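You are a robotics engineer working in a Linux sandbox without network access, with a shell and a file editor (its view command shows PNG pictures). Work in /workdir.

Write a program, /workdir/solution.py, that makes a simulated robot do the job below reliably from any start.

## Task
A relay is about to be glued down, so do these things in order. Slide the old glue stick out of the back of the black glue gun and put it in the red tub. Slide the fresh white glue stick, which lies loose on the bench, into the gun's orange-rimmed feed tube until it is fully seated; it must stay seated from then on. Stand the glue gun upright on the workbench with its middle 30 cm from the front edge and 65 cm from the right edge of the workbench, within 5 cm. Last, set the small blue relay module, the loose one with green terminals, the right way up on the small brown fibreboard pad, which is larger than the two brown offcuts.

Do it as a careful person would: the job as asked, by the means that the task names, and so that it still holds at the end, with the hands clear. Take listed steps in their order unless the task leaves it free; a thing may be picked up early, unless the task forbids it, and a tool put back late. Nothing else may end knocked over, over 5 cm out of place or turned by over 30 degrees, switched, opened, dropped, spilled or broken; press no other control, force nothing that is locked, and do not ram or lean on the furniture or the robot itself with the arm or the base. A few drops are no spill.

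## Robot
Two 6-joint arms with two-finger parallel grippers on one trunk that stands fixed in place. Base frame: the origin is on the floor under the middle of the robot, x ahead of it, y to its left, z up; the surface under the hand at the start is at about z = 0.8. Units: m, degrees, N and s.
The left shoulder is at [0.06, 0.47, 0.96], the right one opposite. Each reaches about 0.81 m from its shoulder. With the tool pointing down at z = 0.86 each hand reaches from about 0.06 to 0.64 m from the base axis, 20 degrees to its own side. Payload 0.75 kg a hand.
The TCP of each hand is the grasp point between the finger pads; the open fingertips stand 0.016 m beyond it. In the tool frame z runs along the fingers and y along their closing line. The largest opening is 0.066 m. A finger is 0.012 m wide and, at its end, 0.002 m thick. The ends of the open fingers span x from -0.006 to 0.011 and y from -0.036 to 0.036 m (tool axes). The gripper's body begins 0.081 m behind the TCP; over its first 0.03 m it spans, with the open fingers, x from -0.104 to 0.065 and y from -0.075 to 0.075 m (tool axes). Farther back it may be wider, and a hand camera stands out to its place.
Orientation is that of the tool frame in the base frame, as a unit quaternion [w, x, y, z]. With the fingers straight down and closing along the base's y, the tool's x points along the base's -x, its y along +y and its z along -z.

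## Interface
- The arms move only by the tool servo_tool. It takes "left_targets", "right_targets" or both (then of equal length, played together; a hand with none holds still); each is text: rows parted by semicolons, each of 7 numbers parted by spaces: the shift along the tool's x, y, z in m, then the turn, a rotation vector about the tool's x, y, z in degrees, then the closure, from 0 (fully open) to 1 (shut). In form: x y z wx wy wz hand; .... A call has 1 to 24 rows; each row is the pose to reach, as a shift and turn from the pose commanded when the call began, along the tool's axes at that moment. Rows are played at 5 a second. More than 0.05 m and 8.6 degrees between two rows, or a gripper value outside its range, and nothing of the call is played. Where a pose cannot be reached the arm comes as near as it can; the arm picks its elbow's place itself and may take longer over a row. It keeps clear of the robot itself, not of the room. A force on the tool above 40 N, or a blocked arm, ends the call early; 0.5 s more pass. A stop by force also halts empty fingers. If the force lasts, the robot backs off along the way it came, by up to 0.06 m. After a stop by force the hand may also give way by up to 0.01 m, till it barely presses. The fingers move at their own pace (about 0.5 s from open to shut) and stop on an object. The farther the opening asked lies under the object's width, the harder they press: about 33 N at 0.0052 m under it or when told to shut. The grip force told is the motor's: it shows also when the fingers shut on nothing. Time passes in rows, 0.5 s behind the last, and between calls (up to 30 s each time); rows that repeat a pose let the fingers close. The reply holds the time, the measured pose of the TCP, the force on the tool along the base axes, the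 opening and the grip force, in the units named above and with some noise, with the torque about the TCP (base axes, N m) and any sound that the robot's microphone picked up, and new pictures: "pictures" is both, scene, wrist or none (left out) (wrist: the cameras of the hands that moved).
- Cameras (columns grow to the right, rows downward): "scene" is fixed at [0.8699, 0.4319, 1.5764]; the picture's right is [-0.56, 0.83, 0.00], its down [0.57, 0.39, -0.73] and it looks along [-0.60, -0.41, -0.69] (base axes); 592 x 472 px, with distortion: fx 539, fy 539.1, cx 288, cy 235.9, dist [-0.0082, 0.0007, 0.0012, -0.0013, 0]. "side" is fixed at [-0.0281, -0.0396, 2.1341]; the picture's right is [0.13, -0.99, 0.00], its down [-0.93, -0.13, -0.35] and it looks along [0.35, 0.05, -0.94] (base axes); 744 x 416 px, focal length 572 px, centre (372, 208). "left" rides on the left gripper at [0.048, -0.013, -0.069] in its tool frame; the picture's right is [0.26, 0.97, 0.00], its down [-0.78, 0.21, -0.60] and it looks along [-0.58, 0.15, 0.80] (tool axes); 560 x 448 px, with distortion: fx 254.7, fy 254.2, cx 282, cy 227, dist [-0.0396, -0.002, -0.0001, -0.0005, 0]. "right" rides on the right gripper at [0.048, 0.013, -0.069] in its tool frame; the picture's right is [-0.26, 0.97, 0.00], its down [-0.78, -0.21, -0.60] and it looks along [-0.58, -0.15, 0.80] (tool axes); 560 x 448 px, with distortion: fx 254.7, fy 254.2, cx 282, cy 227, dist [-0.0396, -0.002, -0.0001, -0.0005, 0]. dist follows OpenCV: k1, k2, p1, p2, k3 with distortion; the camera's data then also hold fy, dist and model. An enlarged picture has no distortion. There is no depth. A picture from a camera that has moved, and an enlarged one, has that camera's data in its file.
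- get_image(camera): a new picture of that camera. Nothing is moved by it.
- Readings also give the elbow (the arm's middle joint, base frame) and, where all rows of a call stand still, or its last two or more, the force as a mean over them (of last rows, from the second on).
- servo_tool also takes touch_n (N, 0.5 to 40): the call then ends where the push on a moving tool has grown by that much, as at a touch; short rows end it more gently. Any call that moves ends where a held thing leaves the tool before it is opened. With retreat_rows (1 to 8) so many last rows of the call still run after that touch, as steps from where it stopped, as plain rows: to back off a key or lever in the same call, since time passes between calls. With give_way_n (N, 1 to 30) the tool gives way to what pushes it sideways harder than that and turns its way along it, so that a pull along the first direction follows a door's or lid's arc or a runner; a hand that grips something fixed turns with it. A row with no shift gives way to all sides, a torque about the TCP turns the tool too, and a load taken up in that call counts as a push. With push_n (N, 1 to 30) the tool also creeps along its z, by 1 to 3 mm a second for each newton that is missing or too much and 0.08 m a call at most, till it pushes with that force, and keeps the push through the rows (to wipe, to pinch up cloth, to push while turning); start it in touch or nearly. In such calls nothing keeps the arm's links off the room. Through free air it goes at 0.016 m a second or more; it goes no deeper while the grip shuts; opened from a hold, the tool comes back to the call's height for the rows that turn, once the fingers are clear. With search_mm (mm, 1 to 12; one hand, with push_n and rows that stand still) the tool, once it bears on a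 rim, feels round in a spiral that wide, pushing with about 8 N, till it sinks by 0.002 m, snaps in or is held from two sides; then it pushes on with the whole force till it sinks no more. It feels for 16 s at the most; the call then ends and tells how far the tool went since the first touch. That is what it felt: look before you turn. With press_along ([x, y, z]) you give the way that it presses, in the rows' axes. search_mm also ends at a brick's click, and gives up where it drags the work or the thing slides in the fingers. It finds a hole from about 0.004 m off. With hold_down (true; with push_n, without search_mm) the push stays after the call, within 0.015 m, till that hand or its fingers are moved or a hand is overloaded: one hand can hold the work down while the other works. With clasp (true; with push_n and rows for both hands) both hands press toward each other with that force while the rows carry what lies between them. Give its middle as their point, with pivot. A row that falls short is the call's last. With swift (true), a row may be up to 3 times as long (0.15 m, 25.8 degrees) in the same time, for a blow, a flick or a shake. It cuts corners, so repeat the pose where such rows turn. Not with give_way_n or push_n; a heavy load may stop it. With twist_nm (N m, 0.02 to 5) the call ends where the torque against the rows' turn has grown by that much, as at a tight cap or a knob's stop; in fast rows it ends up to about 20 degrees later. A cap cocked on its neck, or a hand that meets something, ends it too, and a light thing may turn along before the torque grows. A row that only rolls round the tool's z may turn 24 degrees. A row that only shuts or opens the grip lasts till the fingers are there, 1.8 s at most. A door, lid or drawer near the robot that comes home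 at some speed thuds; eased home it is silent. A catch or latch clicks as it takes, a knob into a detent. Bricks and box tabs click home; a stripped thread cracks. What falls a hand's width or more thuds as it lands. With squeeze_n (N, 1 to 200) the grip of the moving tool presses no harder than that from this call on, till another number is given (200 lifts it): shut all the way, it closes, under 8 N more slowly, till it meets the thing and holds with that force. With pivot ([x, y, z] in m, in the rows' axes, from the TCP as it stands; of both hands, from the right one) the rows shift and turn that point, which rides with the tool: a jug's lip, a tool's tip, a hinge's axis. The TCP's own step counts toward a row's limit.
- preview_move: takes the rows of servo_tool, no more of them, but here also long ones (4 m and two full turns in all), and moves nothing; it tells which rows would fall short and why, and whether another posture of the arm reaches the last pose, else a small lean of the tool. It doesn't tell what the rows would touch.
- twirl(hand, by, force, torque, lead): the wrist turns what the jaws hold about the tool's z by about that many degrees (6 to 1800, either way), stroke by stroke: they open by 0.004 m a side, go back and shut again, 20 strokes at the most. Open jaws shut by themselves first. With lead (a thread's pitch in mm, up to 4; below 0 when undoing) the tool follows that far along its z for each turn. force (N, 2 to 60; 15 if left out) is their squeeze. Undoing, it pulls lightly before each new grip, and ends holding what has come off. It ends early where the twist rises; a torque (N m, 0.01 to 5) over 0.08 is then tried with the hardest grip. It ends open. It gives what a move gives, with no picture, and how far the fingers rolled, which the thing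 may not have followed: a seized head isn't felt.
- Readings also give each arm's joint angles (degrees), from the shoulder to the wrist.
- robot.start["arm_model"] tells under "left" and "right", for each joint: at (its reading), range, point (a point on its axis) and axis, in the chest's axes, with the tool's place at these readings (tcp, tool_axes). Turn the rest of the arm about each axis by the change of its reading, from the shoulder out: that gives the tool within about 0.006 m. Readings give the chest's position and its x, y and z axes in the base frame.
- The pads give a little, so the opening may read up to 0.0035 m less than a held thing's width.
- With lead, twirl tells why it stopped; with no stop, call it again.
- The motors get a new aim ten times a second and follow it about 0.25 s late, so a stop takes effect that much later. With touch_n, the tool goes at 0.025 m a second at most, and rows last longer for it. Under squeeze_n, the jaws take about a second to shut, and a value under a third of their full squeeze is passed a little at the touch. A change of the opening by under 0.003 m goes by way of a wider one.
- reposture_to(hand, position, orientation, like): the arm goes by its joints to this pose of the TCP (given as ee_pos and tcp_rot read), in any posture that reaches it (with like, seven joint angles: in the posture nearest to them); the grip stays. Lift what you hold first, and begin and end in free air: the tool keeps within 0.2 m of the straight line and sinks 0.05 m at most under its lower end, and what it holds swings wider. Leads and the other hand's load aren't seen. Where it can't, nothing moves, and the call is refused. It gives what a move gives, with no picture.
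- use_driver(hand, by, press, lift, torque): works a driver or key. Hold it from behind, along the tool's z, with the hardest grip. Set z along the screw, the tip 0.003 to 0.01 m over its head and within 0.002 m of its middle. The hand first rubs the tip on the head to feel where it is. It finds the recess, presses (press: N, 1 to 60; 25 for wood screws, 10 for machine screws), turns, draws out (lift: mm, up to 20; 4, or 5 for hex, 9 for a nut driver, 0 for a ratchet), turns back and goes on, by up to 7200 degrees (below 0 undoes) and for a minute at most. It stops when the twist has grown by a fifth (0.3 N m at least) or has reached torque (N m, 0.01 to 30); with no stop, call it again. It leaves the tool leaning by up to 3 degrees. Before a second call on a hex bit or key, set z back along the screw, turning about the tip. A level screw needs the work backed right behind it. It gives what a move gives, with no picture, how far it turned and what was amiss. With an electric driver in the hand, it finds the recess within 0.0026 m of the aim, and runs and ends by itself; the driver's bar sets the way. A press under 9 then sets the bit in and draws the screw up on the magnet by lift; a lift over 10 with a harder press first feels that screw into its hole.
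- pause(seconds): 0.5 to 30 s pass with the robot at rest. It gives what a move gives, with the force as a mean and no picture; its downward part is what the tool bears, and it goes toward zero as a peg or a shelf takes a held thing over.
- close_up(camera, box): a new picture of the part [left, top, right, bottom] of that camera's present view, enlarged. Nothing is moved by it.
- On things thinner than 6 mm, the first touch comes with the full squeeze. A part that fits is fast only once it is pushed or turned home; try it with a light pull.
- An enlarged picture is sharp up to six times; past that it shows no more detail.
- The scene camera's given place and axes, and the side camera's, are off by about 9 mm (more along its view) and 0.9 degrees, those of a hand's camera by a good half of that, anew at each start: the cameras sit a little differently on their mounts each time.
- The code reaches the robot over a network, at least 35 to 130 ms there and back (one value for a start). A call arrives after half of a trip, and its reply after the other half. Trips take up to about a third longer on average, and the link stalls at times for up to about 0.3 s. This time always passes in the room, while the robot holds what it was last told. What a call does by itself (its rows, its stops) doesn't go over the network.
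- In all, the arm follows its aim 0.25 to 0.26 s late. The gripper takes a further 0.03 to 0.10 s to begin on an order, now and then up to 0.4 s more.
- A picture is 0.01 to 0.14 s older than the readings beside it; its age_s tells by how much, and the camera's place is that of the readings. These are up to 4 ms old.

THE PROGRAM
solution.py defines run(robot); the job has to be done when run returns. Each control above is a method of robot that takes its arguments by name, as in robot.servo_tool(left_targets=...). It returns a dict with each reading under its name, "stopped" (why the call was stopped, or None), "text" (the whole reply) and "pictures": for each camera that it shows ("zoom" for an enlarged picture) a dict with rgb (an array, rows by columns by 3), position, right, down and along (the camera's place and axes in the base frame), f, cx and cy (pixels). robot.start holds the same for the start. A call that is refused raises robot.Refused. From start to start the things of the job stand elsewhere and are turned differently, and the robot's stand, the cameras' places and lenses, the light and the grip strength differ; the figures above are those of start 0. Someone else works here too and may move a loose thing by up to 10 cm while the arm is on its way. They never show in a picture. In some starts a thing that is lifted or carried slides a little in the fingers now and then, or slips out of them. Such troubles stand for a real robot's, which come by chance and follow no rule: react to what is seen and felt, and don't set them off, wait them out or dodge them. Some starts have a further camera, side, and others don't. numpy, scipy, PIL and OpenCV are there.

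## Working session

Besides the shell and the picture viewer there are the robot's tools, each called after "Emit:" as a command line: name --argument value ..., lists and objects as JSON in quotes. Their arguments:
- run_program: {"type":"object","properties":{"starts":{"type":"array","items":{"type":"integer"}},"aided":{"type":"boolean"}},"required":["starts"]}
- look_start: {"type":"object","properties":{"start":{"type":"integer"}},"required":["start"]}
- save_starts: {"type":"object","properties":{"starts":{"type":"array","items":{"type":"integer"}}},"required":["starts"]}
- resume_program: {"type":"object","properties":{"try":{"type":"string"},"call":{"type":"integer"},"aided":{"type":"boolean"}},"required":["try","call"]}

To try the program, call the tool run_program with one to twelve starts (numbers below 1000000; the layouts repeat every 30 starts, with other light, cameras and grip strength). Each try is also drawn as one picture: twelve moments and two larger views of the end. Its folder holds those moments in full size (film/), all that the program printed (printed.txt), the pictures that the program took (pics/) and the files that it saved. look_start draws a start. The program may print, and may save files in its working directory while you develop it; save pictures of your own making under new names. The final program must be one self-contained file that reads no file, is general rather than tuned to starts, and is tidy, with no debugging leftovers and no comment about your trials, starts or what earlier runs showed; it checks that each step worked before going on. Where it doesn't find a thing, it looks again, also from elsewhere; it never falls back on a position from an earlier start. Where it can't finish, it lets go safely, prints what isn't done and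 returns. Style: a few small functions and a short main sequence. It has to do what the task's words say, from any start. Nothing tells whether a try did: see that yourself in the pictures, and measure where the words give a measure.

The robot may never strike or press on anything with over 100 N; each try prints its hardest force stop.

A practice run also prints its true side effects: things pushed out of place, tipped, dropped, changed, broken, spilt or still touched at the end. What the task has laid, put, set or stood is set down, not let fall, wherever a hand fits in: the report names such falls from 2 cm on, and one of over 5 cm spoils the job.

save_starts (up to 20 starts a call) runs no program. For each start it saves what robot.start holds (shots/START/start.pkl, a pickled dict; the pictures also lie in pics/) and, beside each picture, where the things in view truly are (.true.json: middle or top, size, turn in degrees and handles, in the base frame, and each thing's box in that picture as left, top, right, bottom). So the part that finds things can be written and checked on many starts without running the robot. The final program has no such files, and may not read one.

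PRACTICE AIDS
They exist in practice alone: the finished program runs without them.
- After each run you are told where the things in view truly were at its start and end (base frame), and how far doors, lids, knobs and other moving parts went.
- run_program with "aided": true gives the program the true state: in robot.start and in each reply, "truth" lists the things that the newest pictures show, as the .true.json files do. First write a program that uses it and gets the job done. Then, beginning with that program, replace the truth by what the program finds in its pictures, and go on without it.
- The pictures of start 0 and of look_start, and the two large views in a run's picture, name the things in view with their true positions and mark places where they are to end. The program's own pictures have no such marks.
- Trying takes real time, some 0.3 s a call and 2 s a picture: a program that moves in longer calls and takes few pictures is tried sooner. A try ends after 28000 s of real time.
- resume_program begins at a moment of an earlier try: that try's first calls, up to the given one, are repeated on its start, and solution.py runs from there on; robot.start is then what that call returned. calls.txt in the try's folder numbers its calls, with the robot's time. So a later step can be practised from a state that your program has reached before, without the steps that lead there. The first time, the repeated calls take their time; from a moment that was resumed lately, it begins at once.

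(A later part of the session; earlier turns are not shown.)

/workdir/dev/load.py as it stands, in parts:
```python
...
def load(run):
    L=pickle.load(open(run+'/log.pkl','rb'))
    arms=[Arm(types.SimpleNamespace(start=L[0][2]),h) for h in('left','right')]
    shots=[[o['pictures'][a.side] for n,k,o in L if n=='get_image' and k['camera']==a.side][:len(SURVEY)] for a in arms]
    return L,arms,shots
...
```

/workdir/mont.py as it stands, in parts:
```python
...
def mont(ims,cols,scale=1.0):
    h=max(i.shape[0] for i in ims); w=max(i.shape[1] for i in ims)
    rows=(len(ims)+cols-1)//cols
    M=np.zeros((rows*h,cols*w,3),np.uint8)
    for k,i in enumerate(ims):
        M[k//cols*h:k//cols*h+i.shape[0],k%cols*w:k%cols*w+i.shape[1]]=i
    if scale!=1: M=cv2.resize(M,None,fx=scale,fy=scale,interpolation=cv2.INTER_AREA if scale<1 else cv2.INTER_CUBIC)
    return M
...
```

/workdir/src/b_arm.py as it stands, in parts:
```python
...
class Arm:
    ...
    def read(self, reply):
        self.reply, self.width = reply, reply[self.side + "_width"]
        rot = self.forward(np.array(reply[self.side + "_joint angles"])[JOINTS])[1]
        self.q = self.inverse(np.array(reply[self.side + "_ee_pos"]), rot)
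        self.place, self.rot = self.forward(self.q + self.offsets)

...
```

View /workdir/v.png

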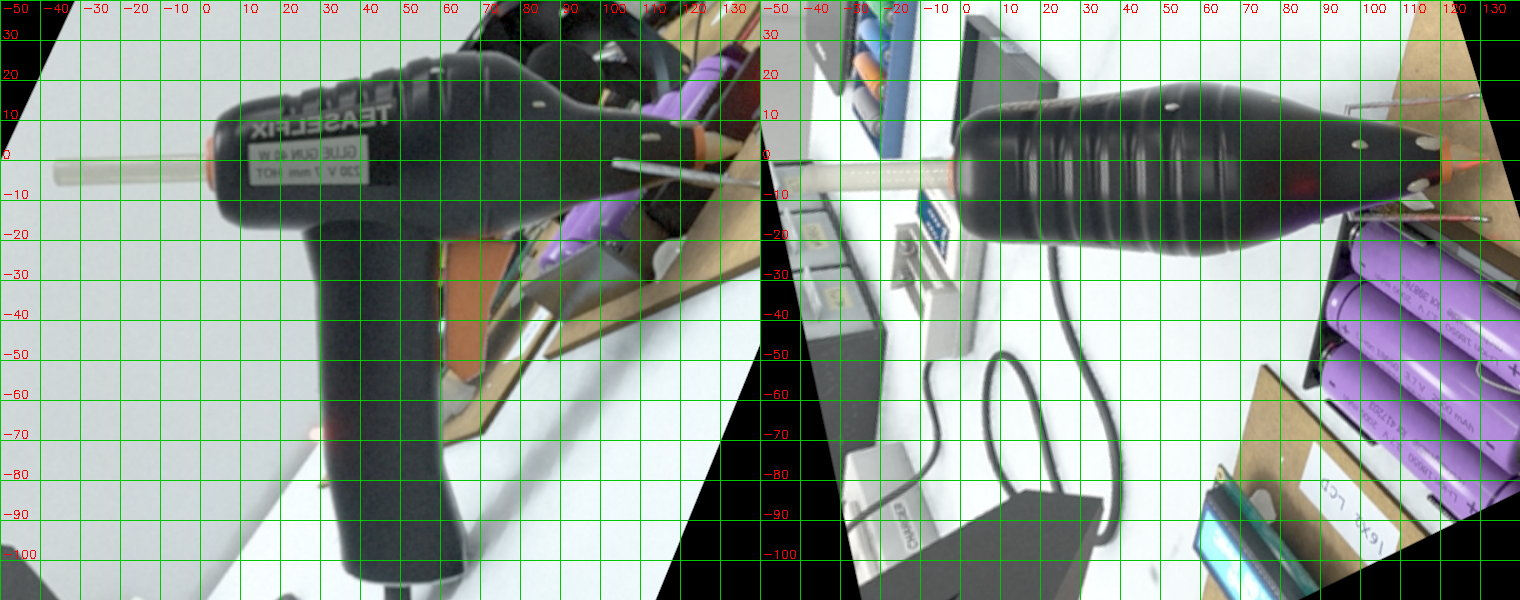

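```bash
cd /workdir && ls -la . src dev runs && cat src/a_head.py src/b_arm.py
```

```text
.:
total 3108
drwxr-xr-x  8 agent agent    4096 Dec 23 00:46 .
drwxr-xr-x 22 root  root     4096 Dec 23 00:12 ..
drwxr-xr-x  2 agent agent    4096 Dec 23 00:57 dev
-rw-r--r--  1 agent agent     800 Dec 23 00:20 mont.py
-rw-r--r--  1 agent agent     467 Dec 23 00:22 mp.py
drwxr-xr-x  2 agent agent    4096 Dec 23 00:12 pics
drwxr-xr-x 10 agent agent    4096 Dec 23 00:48 runs
drwxr-xr-x 32 agent agent    4096 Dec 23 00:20 shots
-rw-r--r--  1 agent agent     972 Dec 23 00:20 show.py
-rw-r--r--  1 agent agent   11977 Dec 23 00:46 solution.py
drwxr-xr-x  2 agent agent    4096 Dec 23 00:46 src
drwxr-xr-x  3 agent agent    4096 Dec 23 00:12 start0
-rw-r--r--  1 agent agent 1215515 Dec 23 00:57 v.png
-rw-r--r--  1 agent agent 1905524 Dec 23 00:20 v1.png

dev:
total 80
drwxr-xr-x 2 agent agent 4096 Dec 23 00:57 .
drwxr-xr-x 8 agent agent 4096 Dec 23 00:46 ..
-rw-r--r-- 1 agent agent  858 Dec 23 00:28 ana1.py
-rw-r--r-- 1 agent agent 2765 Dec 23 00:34 ana2.py
-rw-r--r-- 1 agent agent  719 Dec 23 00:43 ana3.py
-rw-r--r-- 1 agent agent 3507 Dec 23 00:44 ana4.py
-rw-r--r-- 1 agent agent 5560 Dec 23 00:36 arm0.py
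-rw-r--r-- 1 agent agent 2621 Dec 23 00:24 base0.py
-rw-r--r-- 1 agent agent 1776 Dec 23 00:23 calib.py
-rw-r--r-- 1 agent agent 1446 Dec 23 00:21 e1.py
-rw-r--r-- 1 agent agent 1123 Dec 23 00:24 e2.py
-rw-r--r-- 1 agent agent  995 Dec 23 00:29 e3.py
-rw-r--r-- 1 agent agent 1721 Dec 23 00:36 e4.py
-rw-r--r-- 1 agent agent 1671 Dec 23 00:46 e5.py
-rw-r--r-- 1 agent agent 1221 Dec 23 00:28 kin.py
-rw-r--r-- 1 agent agent  614 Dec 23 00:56 load.py
-rw-r--r-- 1 agent agent  534 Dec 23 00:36 spy.py
-rw-r--r-- 1 agent agent 1888 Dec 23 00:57 t_gun.py
-rw-r--r-- 1 agent agent  604 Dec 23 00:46 t_kin.py

runs:
total 40
drwxr-xr-x 10 agent agent 4096 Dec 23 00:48 .
drwxr-xr-x  8 agent agent 4096 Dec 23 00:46 ..
drwxr-xr-x  4 agent agent 4096 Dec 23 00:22 003_start0
drwxr-xr-x  4 agent agent 4096 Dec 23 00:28 004_start0
drwxr-xr-x  4 agent agent 4096 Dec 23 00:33 005_start27
drwxr-xr-x  4 agent agent 4096 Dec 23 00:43 006_start0
drwxr-xr-x  4 agent agent 4096 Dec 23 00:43 006_start27
drwxr-xr-x  4 agent agent 4096 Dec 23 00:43 006_start9
drwxr-xr-x  4 agent agent 4096 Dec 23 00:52 007_start7
drwxr-xr-x  4 agent agent 4096 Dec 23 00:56 007_start9

src:
total 20
drwxr-xr-x 2 agent agent 4096 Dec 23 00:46 .
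drwxr-xr-x 8 agent agent 4096 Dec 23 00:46 ..
-rw-r--r-- 1 agent agent 2522 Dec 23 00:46 a_head.py
-rw-r--r-- 1 agent agent 7250 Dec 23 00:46 b_arm.py
"""Swap the glue gun's stick, stand the gun at its place and set the relay on the pad."""
import itertools

import cv2
import numpy as np
from scipy.optimize import least_squares
from scipy.spatial.transform import Rotation

BENCH = 0.8
UP = np.array([0.0, 0.0, 1.0])


class Trouble(Exception):
    """A step did not work."""


# ---------------------------------------------------------------- geometry

def unit(v):
    return v / np.linalg.norm(v, axis=-1, keepdims=True)


def turn(degrees):
    return Rotation.from_rotvec(degrees, degrees=True).as_matrix()


def angles(matrix):
    return Rotation.from_matrix(matrix).as_rotvec(degrees=True)


def heading(yaw, dip=0.0):
    """Unit vector with that compass angle, pointing dip degrees below level."""
    yaw, dip = np.radians(np.broadcast_arrays(yaw, dip))
    return np.stack([np.cos(yaw) * np.cos(dip), np.sin(yaw) * np.cos(dip), -np.sin(dip)], -1)


def bearing(v):
    return np.degrees(np.arctan2(v[..., 1], v[..., 0]))


def leaning(yaw, lean, roll=0.0):
    """Tool axes with the fingers down, swung out toward yaw by lean and sideways by roll."""
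    euler = np.stack(np.broadcast_arrays(yaw, roll, 180.0 - lean), -1)
    return Rotation.from_euler("ZXY", euler, degrees=True).as_matrix()


class View:
    """A picture with the place and axes of its camera."""

    def __init__(self, picture, position, axes):
        self.rgb, self.position, self.axes = picture["rgb"], position, axes
        f = picture["f"]
        self.lens = np.array([[f, 0, picture["cx"]], [0, picture.get("fy", f), picture["cy"]], [0, 0, 1]])
        self.dist = np.array(picture.get("dist", np.zeros(5)), float)

    def pixels(self, points):
        local = (points - self.position) @ self.axes
        flat = np.clip(local[..., :2] / np.maximum(local[..., 2:], 1e-3), -1.5, 1.5)
        square = np.sum(flat ** 2, -1, keepdims=True)
        bent = flat * (1 + self.dist[0] * square + self.dist[1] * square ** 2)
        return bent * np.diag(self.lens)[:2] + self.lens[:2, 2]

    def rays(self, pixels):
        flat = cv2.undistortPoints(np.float64(pixels).reshape(-1, 1, 2), self.lens, self.dist)[:, 0]
        return unit(np.c_[flat, np.ones(len(flat))]) @ self.axes.T

    def at_height(self, pixels, height):
        rays = self.rays(pixels)
        return self.position + rays * ((height - self.position[2]) / np.minimum(rays[:, 2:], -1e-3))

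    def colours(self, points):
        return cv2.remap(self.rgb, np.float32(self.pixels(points)), None, cv2.INTER_LINEAR)


# ---------------------------------------------------------------- arms

UPPER_ARM, FOREARM, HAND, ELBOW_CRANK = 0.30585, 0.3, 0.2, 11.23
JOINTS = [0, 1, 3, 4, 5, 6]
FRICTION = np.array([0.15, 1.15, 0.5, 0.0, 0.25, 0.0])
SAG = np.array([0, -0.55, 0.0, 0, -0.15, 0])


class Arm:
    def __init__(self, robot, side):
        self.robot, self.side, self.sign = robot, side, 1 if side == "left" else -1
        model = robot.start["arm_model"][side]
        self.shoulder = np.add(robot.start["chest position"], model["point"][1]).round(3)
        self.limits = np.array(model["range"])[JOINTS].T
        self.order = np.array(model["at"])[JOINTS]
        self.offsets, self.sag, self.closure = np.zeros(6), SAG.copy(), 0.0
        self.read(robot.start)
        place, rot = self.place, self.forward(self.order)[1]
        picture = robot.start["pictures"][side]
        self.told_mount = self.mount = (picture["position"] - place) @ rot, rot.T @ camera_axes(picture)

    def forward(self, q):
        waist, shoulder, elbow, twist, bend, roll = np.transpose(q)
        yaw, dip = -self.sign * waist, shoulder + elbow - 90
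        forearm = Rotation.from_euler("ZY", np.transpose([yaw, dip + 90]), degrees=True)
        wrist = Rotation.from_euler("ZYZ", np.transpose([-self.sign * twist, bend, -self.sign * roll]), degrees=True)
        rot = (forearm * wrist).as_matrix()
        links = UPPER_ARM * heading(yaw, shoulder + ELBOW_CRANK - 90) + FOREARM * heading(yaw, dip)
        return self.shoulder + links + HAND * rot[..., 2], rot

    def inverse(self, place, rot):
        span = place - HAND * rot[..., 2] - self.shoulder
        yaw, length = bearing(span), np.linalg.norm(span, axis=-1)
        rise = np.degrees(np.arcsin(span[..., 2] / length))
        lift, drop = (np.degrees(np.arccos(np.clip((a * a + length ** 2 - b * b) / (2 * a * length), -1, 1)))
                      for a, b in [(UPPER_ARM, FOREARM), (FOREARM, UPPER_ARM)])
        forearm = Rotation.from_euler("ZY", np.transpose([yaw, drop - rise + 90]), degrees=True)
        twist, bend, roll = (forearm.inv() * Rotation.from_matrix(rot)).as_euler("ZYZ", degrees=True).T
        return np.transpose([-self.sign * yaw, 90 - rise - lift - ELBOW_CRANK, lift + drop + ELBOW_CRANK,
                             -self.sign * twist, bend, -self.sign * roll])

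    def read(self, reply):
        self.reply, self.width = reply, reply[self.side + "_width"]
        rot = self.forward(np.array(reply[self.side + "_joint angles"])[JOINTS])[1]
        self.q = self.inverse(np.array(reply[self.side + "_ee_pos"]), rot)
        self.place, self.rot = self.forward(self.q + self.offsets)

    def joints_of(self, picture):
        rot = camera_axes(picture) @ self.told_mount[1].T
        return self.inverse(picture["position"] - rot @ self.told_mount[0], rot)

    def camera(self, q):
        place, rot = self.forward(q + self.offsets)
        return place + rot @ self.mount[0], rot @ self.mount[1]

    def view(self, picture):
        return View(picture, *self.camera(self.joints_of(picture)))

    def look(self, at=None, span=0.1):
        if at is None:
            return self.view(self.robot.get_image(camera=self.side)["pictures"][self.side])
        whole = View(self.robot.start["pictures"][self.side], *self.camera(self.q))
        size = np.array(whole.rgb.shape[1::-1])
        half = size / 2 * np.clip(span / np.linalg.norm(at - whole.position) * whole.lens[0, 0] / size[1], 0.17, 0.9)
        middle = np.clip(whole.pixels(at), half, size - half)
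        box = [int(v) for v in np.r_[middle - half, middle + half]]
        return self.view(self.robot.close_up(camera=self.side, box=box)["pictures"]["zoom"])

    def play(self, orders, **options):
        for first in range(0, len(orders), 24):
            part = np.array(orders[first:first + 24])
            (origin, axes), (places, rots) = self.forward(self.order), self.forward(part)
            rows = np.c_[(places - origin) @ axes, angles(axes.T @ rots), np.full(len(part), self.closure)]
            text = ";".join(" ".join(f"{v:.6f}" for v in row) for row in rows)
            self.read(self.robot.servo_tool(**{self.side + "_targets": text}, **options))
            self.order = part[-1]
            if self.reply["stopped"]:
                self.order = self.q + self.sag
                return False
        return True

    def swing(self, place, rot):
        goal = self.inverse(place, rot) - self.offsets + self.sag
        places, rots = self.forward(np.linspace(self.order, goal, 21))
        pace = np.r_[np.diff(places, axis=0) / 0.04, angles(rots[1:] @ rots[:-1].swapaxes(1, 2)) / 7.5]
        rows = int(20 * np.linalg.norm(pace, axis=1).max()) + 1
        return self.play([*np.linspace(self.order, goal, rows + 1)[1:], goal, goal])


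def camera_axes(picture):
    return turn(angles(np.column_stack([picture["right"], picture["down"], picture["along"]])))


# x, y (to the arm's own side), z, yaw (outward), lean
SURVEY = [(0.27, 0.1, 1.1, -10, 0), (0.33, 0.12, 1.02, -100, 0), (0.47, 0.15, 1.04, -70, 20), (0.48, 0.06, 1.03, -25, 35),
          (0.35, 0.2, 0.98, 25, 25), (0.43, 0.22, 1.1, 5, 3), (0.27, 0.46, 1.12, 0, 0)]


def matches(views):
    """Features that two pictures share: both pictures' numbers and both rays in camera axes."""
    sift, found = cv2.SIFT_create(contrastThreshold=0.02, enable_precise_upscale=True), []
    features = [sift.detectAndCompute(cv2.cvtColor(view.rgb, cv2.COLOR_RGB2GRAY), None) for view in views]
    rays = [view.rays([k.pt for k in keys]) @ view.axes for view, (keys, _) in zip(views, features)]
    for i, j in itertools.combinations(range(len(views)), 2):
        pairs = cv2.BFMatcher().knnMatch(features[i][1], features[j][1], 2)
        found += [(i, j, rays[i][a.queryIdx], rays[j][a.trainIdx]) for a, b in pairs if a.distance < 0.7 * b.distance]
    return map(np.array, zip(*[f for f in found if np.linalg.norm(f[2] - f[3]) > 0.02]))


def calibrate(arms, shots):
    """Fit each arm's joint offsets and camera mount so that all the pictures agree."""
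    first, second, ray1, ray2 = matches([arm.view(picture) for arm, pictures in zip(arms, shots) for picture in pictures])
    joints = [np.array([arm.joints_of(picture) for picture in pictures]) for arm, pictures in zip(arms, shots)]
    spread = np.array([0.3, 0.3, 0.4, 3, 2, 3, 0.003, 0.003, 0.006, 0.4, 0.4, 0.2])

    def misses(x, tolerance):
        for arm, error in zip(arms, x.reshape(2, 12) * spread):
            arm.offsets, arm.mount = error[:6], (arm.told_mount[0] + error[6:9], turn(error[9:]) @ arm.told_mount[1])
        places, axes = map(np.concatenate, zip(*[arm.camera(q) for arm, q in zip(arms, joints)]))
        base = unit(places[second] - places[first])
        u, v = np.einsum("nij,nj->ni", axes[first], ray1), np.einsum("nij,nj->ni", axes[second], ray2)
        miss = np.sum(base * np.cross(u, v), 1) / np.linalg.norm(np.c_[np.cross(base, u), np.cross(base, v)], axis=1)
        return np.r_[miss / np.hypot(miss, tolerance), x]

    x = np.zeros(24)
    for tolerance in (0.05, 0.015, 0.005, 0.002):
        x = least_squares(misses, x, args=(tolerance,), max_nfev=20).x
    agreed = np.sum(np.abs(misses(x, 0.002)[:-24]) < 0.7)
    return agreed
```

```bash
cd /workdir && cat dev/spy.py dev/load.py dev/e5.py dev/arm0.py mp.py mont.py show.py; cat dev/t_gun.py
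```

```text
import pickle as _pk
class Spy:
    def __init__(s, robot):
        s._r = robot; s.log = [('start', {}, robot.start)]; s.start = robot.start; s.Refused = robot.Refused
    def __getattr__(s, name):
        def f(**k):
            o = getattr(s._r, name)(**k); s.log.append((name, k, o)); return o
        return f
    def save(s):
        _pk.dump(s.log, open('log.pkl', 'wb'))
np.set_printoptions(suppress=True, linewidth=200, precision=2)
_run = run
def run(robot):
    spy = Spy(robot)
    try: _run(spy)
    finally: spy.save()
import pickle,types,glob,sys,os,time
os.environ['OMP_NUM_THREADS']='1'
for f in sorted(glob.glob('src/*.py')): exec(compile(open(f).read(),f,'exec'))
np.set_printoptions(suppress=True,linewidth=200,precision=2)
sys.path.insert(0,'.')
from mont import mont
def load(run):
    L=pickle.load(open(run+'/log.pkl','rb'))
    arms=[Arm(types.SimpleNamespace(start=L[0][2]),h) for h in('left','right')]
    shots=[[o['pictures'][a.side] for n,k,o in L if n=='get_image' and k['camera']==a.side][:len(SURVEY)] for a in arms]
    return L,arms,shots
def truth(o,name):
    return [t for t in o['truth'] if t['name']==name]

def run(robot):
    arms = [Arm(robot, h) for h in ('left', 'right')]
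    def go(a, x, y, z, yaw, lean): a.swing(np.array([x, a.sign * y, z]), leaning(a.sign * yaw, lean))
    for a in arms: go(a, *SURVEY[-1])
    shots = []
    for a in arms:
        shots.append([])
        for p in SURVEY:
            go(a, *p); shots[-1].append(robot.get_image(camera=a.side)['pictures'][a.side])
    print(calibrate(arms, shots))
    for a in arms: print(a.offsets, (a.mount[0] - a.told_mount[0]) * 1000)
    g = np.array([t['centre'] for t in robot.start['truth'] if t['name'] == 'glue gun'][0])
    L, R = arms
    for a, yaw, lean, d in [(L, -33, 25, 0.16), (L, -67, 35, 0.14), (L, 0, 45, 0.14), (L, -40, 60, 0.14), (R, 45, 35, 0.25), (R, 75, 35, 0.25), (R, 23, 65, 0.2)]:
        rot = leaning(yaw, lean)
        for k in range(30):
            p = g - rot @ np.array([-0.35, 0, 1]) * (d + 0.01 * k)
            if a.inverse(p, rot)[2] > 45: break
        if a is R and L.place[0] > 0.3: go(L, *SURVEY[-1])
        a.swing(p, rot); a.look(g, 0.2)
    go(R, *SURVEY[-1])
    if abs(g[0] - 0.669) < 0.01 and abs(g[1] - 0.101) < 0.01:
        L.swing(np.array([0.46, 0.02, 0.96]), leaning(-10, 45)); L.play([L.q + SAG] * 5)
        for j in (0, 1, 2, 3, 4):
            out = []
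            for f in (0, 0.5, 0.8, 1.1, 1.5, -0.5, -0.8, -1.1, -1.5):
                p0 = L.place; q0 = L.q.copy(); o = q0 + SAG; e = np.eye(6)[j]
                L.play([o + e * f * max(FRICTION[j], 0.25 * (j == 3))] * 10 + [o])
                v = (L.forward(q0 + L.offsets + e * 0.1)[0] - p0)
                out.append(round(float((L.place - p0) @ unit(v) * 1000), 1))
            print(j, out)
import cv2
import numpy as np
from scipy.optimize import least_squares
from scipy.spatial.transform import Rotation

BENCH = 0.8
UP = np.array([0.0, 0.0, 1.0])
JOINTS = [0, 1, 3, 4, 5, 6]
FRICTION = np.radians([0.15, 1.0, 0.65, 0.3, 0.35, 0.25])
SAG = np.radians([0, -0.5, 0.1, 0, -0.2, 0])


class Trouble(Exception):
    """A step did not work."""


def unit(v):
    return v / np.linalg.norm(v, axis=-1, keepdims=True)


def turn(rotvec):
    return Rotation.from_rotvec(rotvec).as_matrix()


def rotvec(matrix):
    return Rotation.from_matrix(matrix).as_rotvec()


def heading(yaw, dip=0.0):
    yaw, dip = np.radians([yaw, dip])
    return np.array([np.cos(yaw) * np.cos(dip), np.sin(yaw) * np.cos(dip), -np.sin(dip)])


def leaning(yaw, lean):
    return np.column_stack([heading(yaw, 180 - lean), heading(yaw + 90), heading(yaw, 90 - lean)])


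class Arm:
    def __init__(self, robot, side):
        self.robot, self.side = robot, side
        model = robot.start["arm_model"][side]
        chest = np.array(robot.start["chest position"])
        self.zero = np.radians(model["at"])[JOINTS]
        self.limits = np.radians(model["range"])[JOINTS].T
        self.points = np.array(model["point"])[JOINTS] + chest
        self.axes = unit(np.array(model["axis"])[JOINTS])
        self.tool = np.array(model["tcp"]) + chest, turn(rotvec(np.transpose(model["tool_axes"])))
        self.offsets = np.zeros(6)
        self.closure = 0.0
        self.read(robot.start)
        self.order = self.zero.copy()
        self.lags = np.array([SAG - FRICTION, SAG + FRICTION])

    def forward(self, q):
        rot, shift, axes, points = np.eye(3), np.zeros(3), [], []
        for axis, point, step in zip(self.axes, self.points, turn(self.axes * (q - self.zero)[:, None])):
            axes.append(rot @ axis)
            points.append(rot @ point + shift)
            shift, rot = shift + rot @ (point - step @ point), rot @ step
        place = rot @ self.tool[0] + shift
        return place, rot @ self.tool[1], np.hstack([np.cross(axes, place - points), axes]).T

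    def inverse(self, place, rot, q):
        for _ in range(40):
            here, now, jacobian = self.forward(q)
            miss = np.r_[place - here, rotvec(rot @ now.T)]
            if np.abs(miss).max() < 1e-5:
                return q
            step = np.linalg.solve(jacobian.T @ jacobian + 1e-6 * np.eye(6), jacobian.T @ miss)
            q = np.clip(q + step / max(1, np.abs(step).max() / 0.3), *self.limits)
        return None

    def read(self, reply):
        self.reply = reply
        self.width = reply[self.side + "_width"]
        q = np.radians(reply[self.side + "_joint angles"])[JOINTS]
        place, _, jacobian = self.forward(q)
        self.q = q + np.linalg.pinv(jacobian[:3], 0.05) @ (reply[self.side + "_ee_pos"] - place)
        self.place, self.rot, _ = self.forward(self.q + self.offsets)

    def play(self, orders, **options):
        for first in range(0, len(orders), 24):
            part = orders[first:first + 24]
            origin, axes, _ = self.forward(self.order)
            rows = [[*(place - origin) @ axes, *np.degrees(rotvec(axes.T @ rot)), self.closure]
                    for place, rot, _ in map(self.forward, part)]
            text = ";".join(" ".join(f"{v:.6f}" for v in row) for row in rows)
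            self.read(self.robot.servo_tool(**{self.side + "_targets": text}, **options))
            self.order = part[-1]
            if self.reply["stopped"]:
                self.order = self.q.copy()
                return False
        return True

    def pace(self, a, b, speed):
        (p, r, _), (p2, r2, _) = self.forward(a), self.forward(b)
        return int(max(np.linalg.norm(p2 - p) / (0.2 * speed), np.linalg.norm(rotvec(r.T @ r2)) / 0.14)) + 1

    def swing(self, place, rot):
        goal = self.inverse(place, rot, self.q + self.offsets)
        if goal is None:
            print('unreachable', place); return
        goal = goal - self.offsets + self.lags.mean(0)
        way = np.linspace(self.order, goal, 9)
        n = 8 * max(self.pace(a, b, 0.2 / 8) for a, b in zip(way, way[1:]))
        n = max(n // 8, int(np.abs(goal - self.order).sum() / 0.2), int(np.abs(goal - self.order)[3:].sum() / 0.12)) + 1
        return self.play(list(np.linspace(self.order, goal, n + 1)[1:]) + [goal] * 2)

    def glide(self, place, rot=None, speed=0.03, hold=2, soft=0.1):
        twist = rotvec((self.rot if rot is None else rot) @ self.rot.T)
        n = int(max(np.linalg.norm(place - self.place), 0.2 * np.linalg.norm(twist)) / (0.2 * speed)) + 1
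        path = [self.q + self.offsets]
        for t in np.linspace(0, 1, n + 1)[1:]:
            path.append(self.inverse(self.place + t * (place - self.place), turn(t * twist) @ self.rot, path[-1]))
        path = np.array(path) - self.offsets
        push = np.clip(np.diff(path, axis=0) * min(n, 3) / np.radians(soft), -1, 1)
        middle, half = self.lags.mean(0), np.ptp(self.lags, axis=0) / 2
        orders = list(path + middle + half * np.vstack([push[:1], push]))
        return self.play(orders + orders[-1:] * hold + [path[-1] + middle])

    def feel_friction(self):
        home, middle = self.q.copy(), self.lags.mean(0)
        signs = np.array([1, 1, -1, 1, 1, 1])
        seen = []
        for way in (-1, 1):
            goal = home + middle + way * signs * (1.5 * FRICTION + np.radians(0.5))
            self.play(list(np.linspace(self.order, goal, 5)[1:]) + [goal])
            seen.append(self.order - self.q)
        self.lags = np.sort(seen, axis=0)
import sys,cv2,glob,os
from mont import mont
# mp.py run cols scale patterns...
run=glob.glob(f'runs/{int(sys.argv[1]):03d}_*')[0]; cols=int(sys.argv[2]); sc=float(sys.argv[3])
fs=[]
for p in sys.argv[4:]: fs+=sorted(glob.glob(f'{run}/{p}.png' if '/' in p else f'{run}/pics/{p}.png'))
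ims=[]
for f in fs:
    im=cv2.imread(f); cv2.putText(im,os.path.basename(f)[:-4],(5,20),0,0.7,(0,255,255),2); ims.append(im)
cv2.imwrite('v.png',mont(ims,cols,sc)); print(len(ims))
import pickle,sys,cv2,numpy as np
def mont(ims,cols,scale=1.0):
    h=max(i.shape[0] for i in ims); w=max(i.shape[1] for i in ims)
    rows=(len(ims)+cols-1)//cols
    M=np.zeros((rows*h,cols*w,3),np.uint8)
    for k,i in enumerate(ims):
        M[k//cols*h:k//cols*h+i.shape[0],k%cols*w:k%cols*w+i.shape[1]]=i
    if scale!=1: M=cv2.resize(M,None,fx=scale,fy=scale,interpolation=cv2.INTER_AREA if scale<1 else cv2.INTER_CUBIC)
    return M
if __name__=='__main__':
    cam=sys.argv[1]; ss=[int(a) for a in sys.argv[2:]]
    ims=[]
    for s in ss:
        d=pickle.load(open(f'shots/{s}/start.pkl','rb'))
        im=d['pictures'][cam]['rgb'][:,:,::-1].copy()
        cv2.putText(im,str(s),(5,20),0,0.7,(0,255,255),2)
        ims.append(im)
    cv2.imwrite('v.png',mont(ims,2 if cam=='side' else 3))
import json,glob,pickle,sys
for s in range(30):
    th={}
    cams=[]
    for f in sorted(glob.glob(f'shots/{s}/pics/*.true.json')):
        cams.append(f.split('_')[-1].split('.')[0])
        for t in json.load(open(f))['things']:
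            k=t['name']
            if k=='hot glue stick': k+= 'old' if t['tilt']>10 else 'new'
            th[k]=t
    d=pickle.load(open(f'shots/{s}/start.pkl','rb'))
    print(s,cams,d['left_ee_pos'],d['right_ee_pos'])
    for k in ['workbench','glue gun','hot glue stickold','glue gun feed tube','hot glue sticknew','spent cell tub','relay module','fibreboard mounting pad']:
        t=th.get(k)
        if t: print('    ',k,t.get('centre',t.get('top')),t['size'],t.get('yaw'),t.get('tilt'))
        else: print('    ',k,None)
    print('   other',[k for k in th if k not in ['workbench','glue gun','hot glue stickold','glue gun feed tube','hot glue sticknew','spent cell tub','relay module','fibreboard mounting pad']]) if s<2 else 0
exec(open('dev/load.py').read())
L,arms,shots=load('runs/007_start7'); t=time.time(); print(calibrate(arms,shots),time.time()-t)
Z=[arms[k['camera']=='right'].view(o['pictures']['zoom']) for n,k,o in L if n=='close_up']
def tri(obs):
    A=np.zeros((3,3));b=np.zeros(3)
    for i,(u,v) in obs:
        uv=(np.array([u-(i%4)*476,v-(i//4)*378.25]))/0.85
        r=Z[i].rays([uv])[0]; M=np.eye(3)-np.outer(r,r); A+=M; b+=M@Z[i].position
    return np.linalg.solve(A,b)
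G=turn([0,0,113.3]); g=np.array([0.619,0.051,0.8])
P={'end':tri([(0,(170,352)),(2,(1098,337)),(3,(1612,322)),(4,(192,725)),(5,(687,700)),(6,(1159,740))]),
'ring':tri([(0,(212,289)),(1,(700,302)),(2,(1150,288)),(4,(231,667)),(5,(714,659)),(6,(1189,681))]),
'led':tri([(4,(135,563)),(5,(632,527))]),
'collar':tri([(0,(349,82)),(1,(769,38)),(2,(1326,129)),(3,(1775,109)),(6,(1297,448))]),
'butt':tri([(2,(1098,97)),(4,(92,491)),(5,(595,445)),(6,(1040,500))]),
'foot':tri([(0,(334,40)),(2,(1328,91)),(3,(1757,58)),(4,(338,471)),(5,(796,506)),(6,(1294,409))])}
for k,p in P.items(): print(k,(p-g)@G*1000)
d=unit(P['collar']-P['ring']); print(bearing(d),np.degrees(np.arcsin(d[2])),np.linalg.norm(P['collar']-P['ring']),np.linalg.norm(P['end']-P['ring']))
print('true end',(np.array([0.621,0.046,0.904])-0.05*heading(113.3,51)-g)@G*1000)
o=P['ring']; side=unit(np.cross(UP,d)); top=np.cross(d,side)
s,t=np.meshgrid(np.arange(-0.05,0.14,0.00025),np.arange(0.04,-0.11,-0.00025))
ims=[]
for v,ax in((Z[6],top),(Z[1],side)):
    im=v.colours(o+s[...,None]*d+t[...,None]*ax)[:,:,::-1].copy(); im=(255*(im/255.)**0.6).astype(np.uint8)
    for a in range(0,760,40): cv2.line(im,(a,0),(a,600),(0,200,0),1); cv2.putText(im,str(a//4-50),(a+2,12),0,0.4,(0,0,255))
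    for a in range(0,600,40): cv2.line(im,(0,a),(760,a),(0,200,0),1); cv2.putText(im,str(40-a//4),(2,a-2),0,0.4,(0,0,255))
    ims.append(im)
cv2.imwrite('v.png',mont(ims,2))
```

View /workdir/start0/pics/000_scene.png

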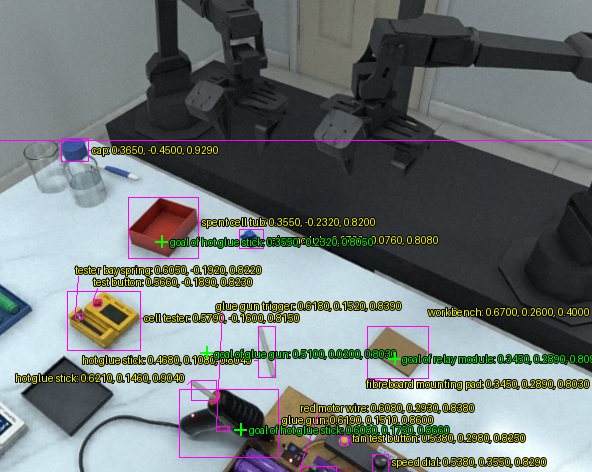

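```bash
cd /workdir && ls runs/007_start9/pics | head -60; python - <<'E'
exec(open('dev/load.py').read())
L,arms,shots=load('runs/007_start9')
ims=[p['rgb'][:,:,::-1] for s in shots for p in s]
cv2.imwrite('v.png',mont(ims,5,0.7))
E
python show.py | grep -v other | awk 'NR<=18'
```

```text
000_left.json
000_left.png
000_right.json
000_right.png
000_scene.json
000_scene.png
000_side.json
000_side.png
005_left.json
005_left.png
008_left.json
008_left.png
010_left.json
010_left.png
012_left.json
012_left.png
015_left.json
015_left.png
017_left.json
017_left.png
020_left.json
020_left.png
022_right.json
022_right.png
025_right.json
025_right.png
027_right.json
027_right.png
029_right.json
029_right.png
032_right.json
032_right.png
034_right.json
034_right.png
037_right.json
037_right.png
040_zoom.json
040_zoom.png
042_zoom.json
042_zoom.png
045_zoom.json
045_zoom.png
049_zoom.json
049_zoom.png
055_zoom.json
055_zoom.png
057_zoom.json
057_zoom.png
061_zoom.json
061_zoom.png
0 ['left', 'right', 'scene', 'side'] [0.304, 0.1828, 1.0967] [0.282, -0.0665, 1.0504]
     workbench [0.67, 0.26, 0.4] [1.78, 0.92, 0.8] -90.0 0
     glue gun [0.619, 0.151, 0.86] [0.146, 0.043, 0.119] 113.0 0
     hot glue stickold [0.621, 0.146, 0.904] [0.1, 0.007, 0.007] 113.0 51
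     glue gun feed tube [0.608, 0.175, 0.866] [0.009, 0.009] -96.0 None
     hot glue sticknew [0.468, 0.108, 0.804] [0.1, 0.007, 0.007] -130.0 0
     spent cell tub [0.355, -0.232, 0.82] [0.11, 0.09, 0.04] 10.0 0
     relay module [0.27, -0.076, 0.808] [0.03, 0.042, 0.017] 162.0 0
     fibreboard mounting pad [0.345, 0.289, 0.803] [0.08, 0.06, 0.006] -96.0 0
1 ['left', 'right', 'scene', 'side'] [0.2712, 0.1036, 1.1031] [0.3223, -0.1466, 1.0513]
     workbench [0.72, 0.21, 0.4] [1.78, 0.92, 0.8] -90.0 0
     glue gun [0.669, 0.101, 0.86] [0.146, 0.043, 0.119] 113.0 0
     hot glue stickold [0.671, 0.096, 0.904] [0.1, 0.007, 0.007] 113.0 51
     glue gun feed tube [0.658, 0.125, 0.866] [0.009, 0.009] -96.0 None
     hot glue sticknew [0.365, 0.061, 0.804] [0.1, 0.007, 0.007] -22.0 0
     spent cell tub [0.465, -0.225, 0.82] [0.11, 0.09, 0.04] 106.0 0
     relay module [0.358, -0.141, 0.808] [0.03, 0.042, 0.017] 164.0 0
     fibreboard mounting pad [0.444, 0.214, 0.803] [0.08, 0.06, 0.006] 158.0 0
```

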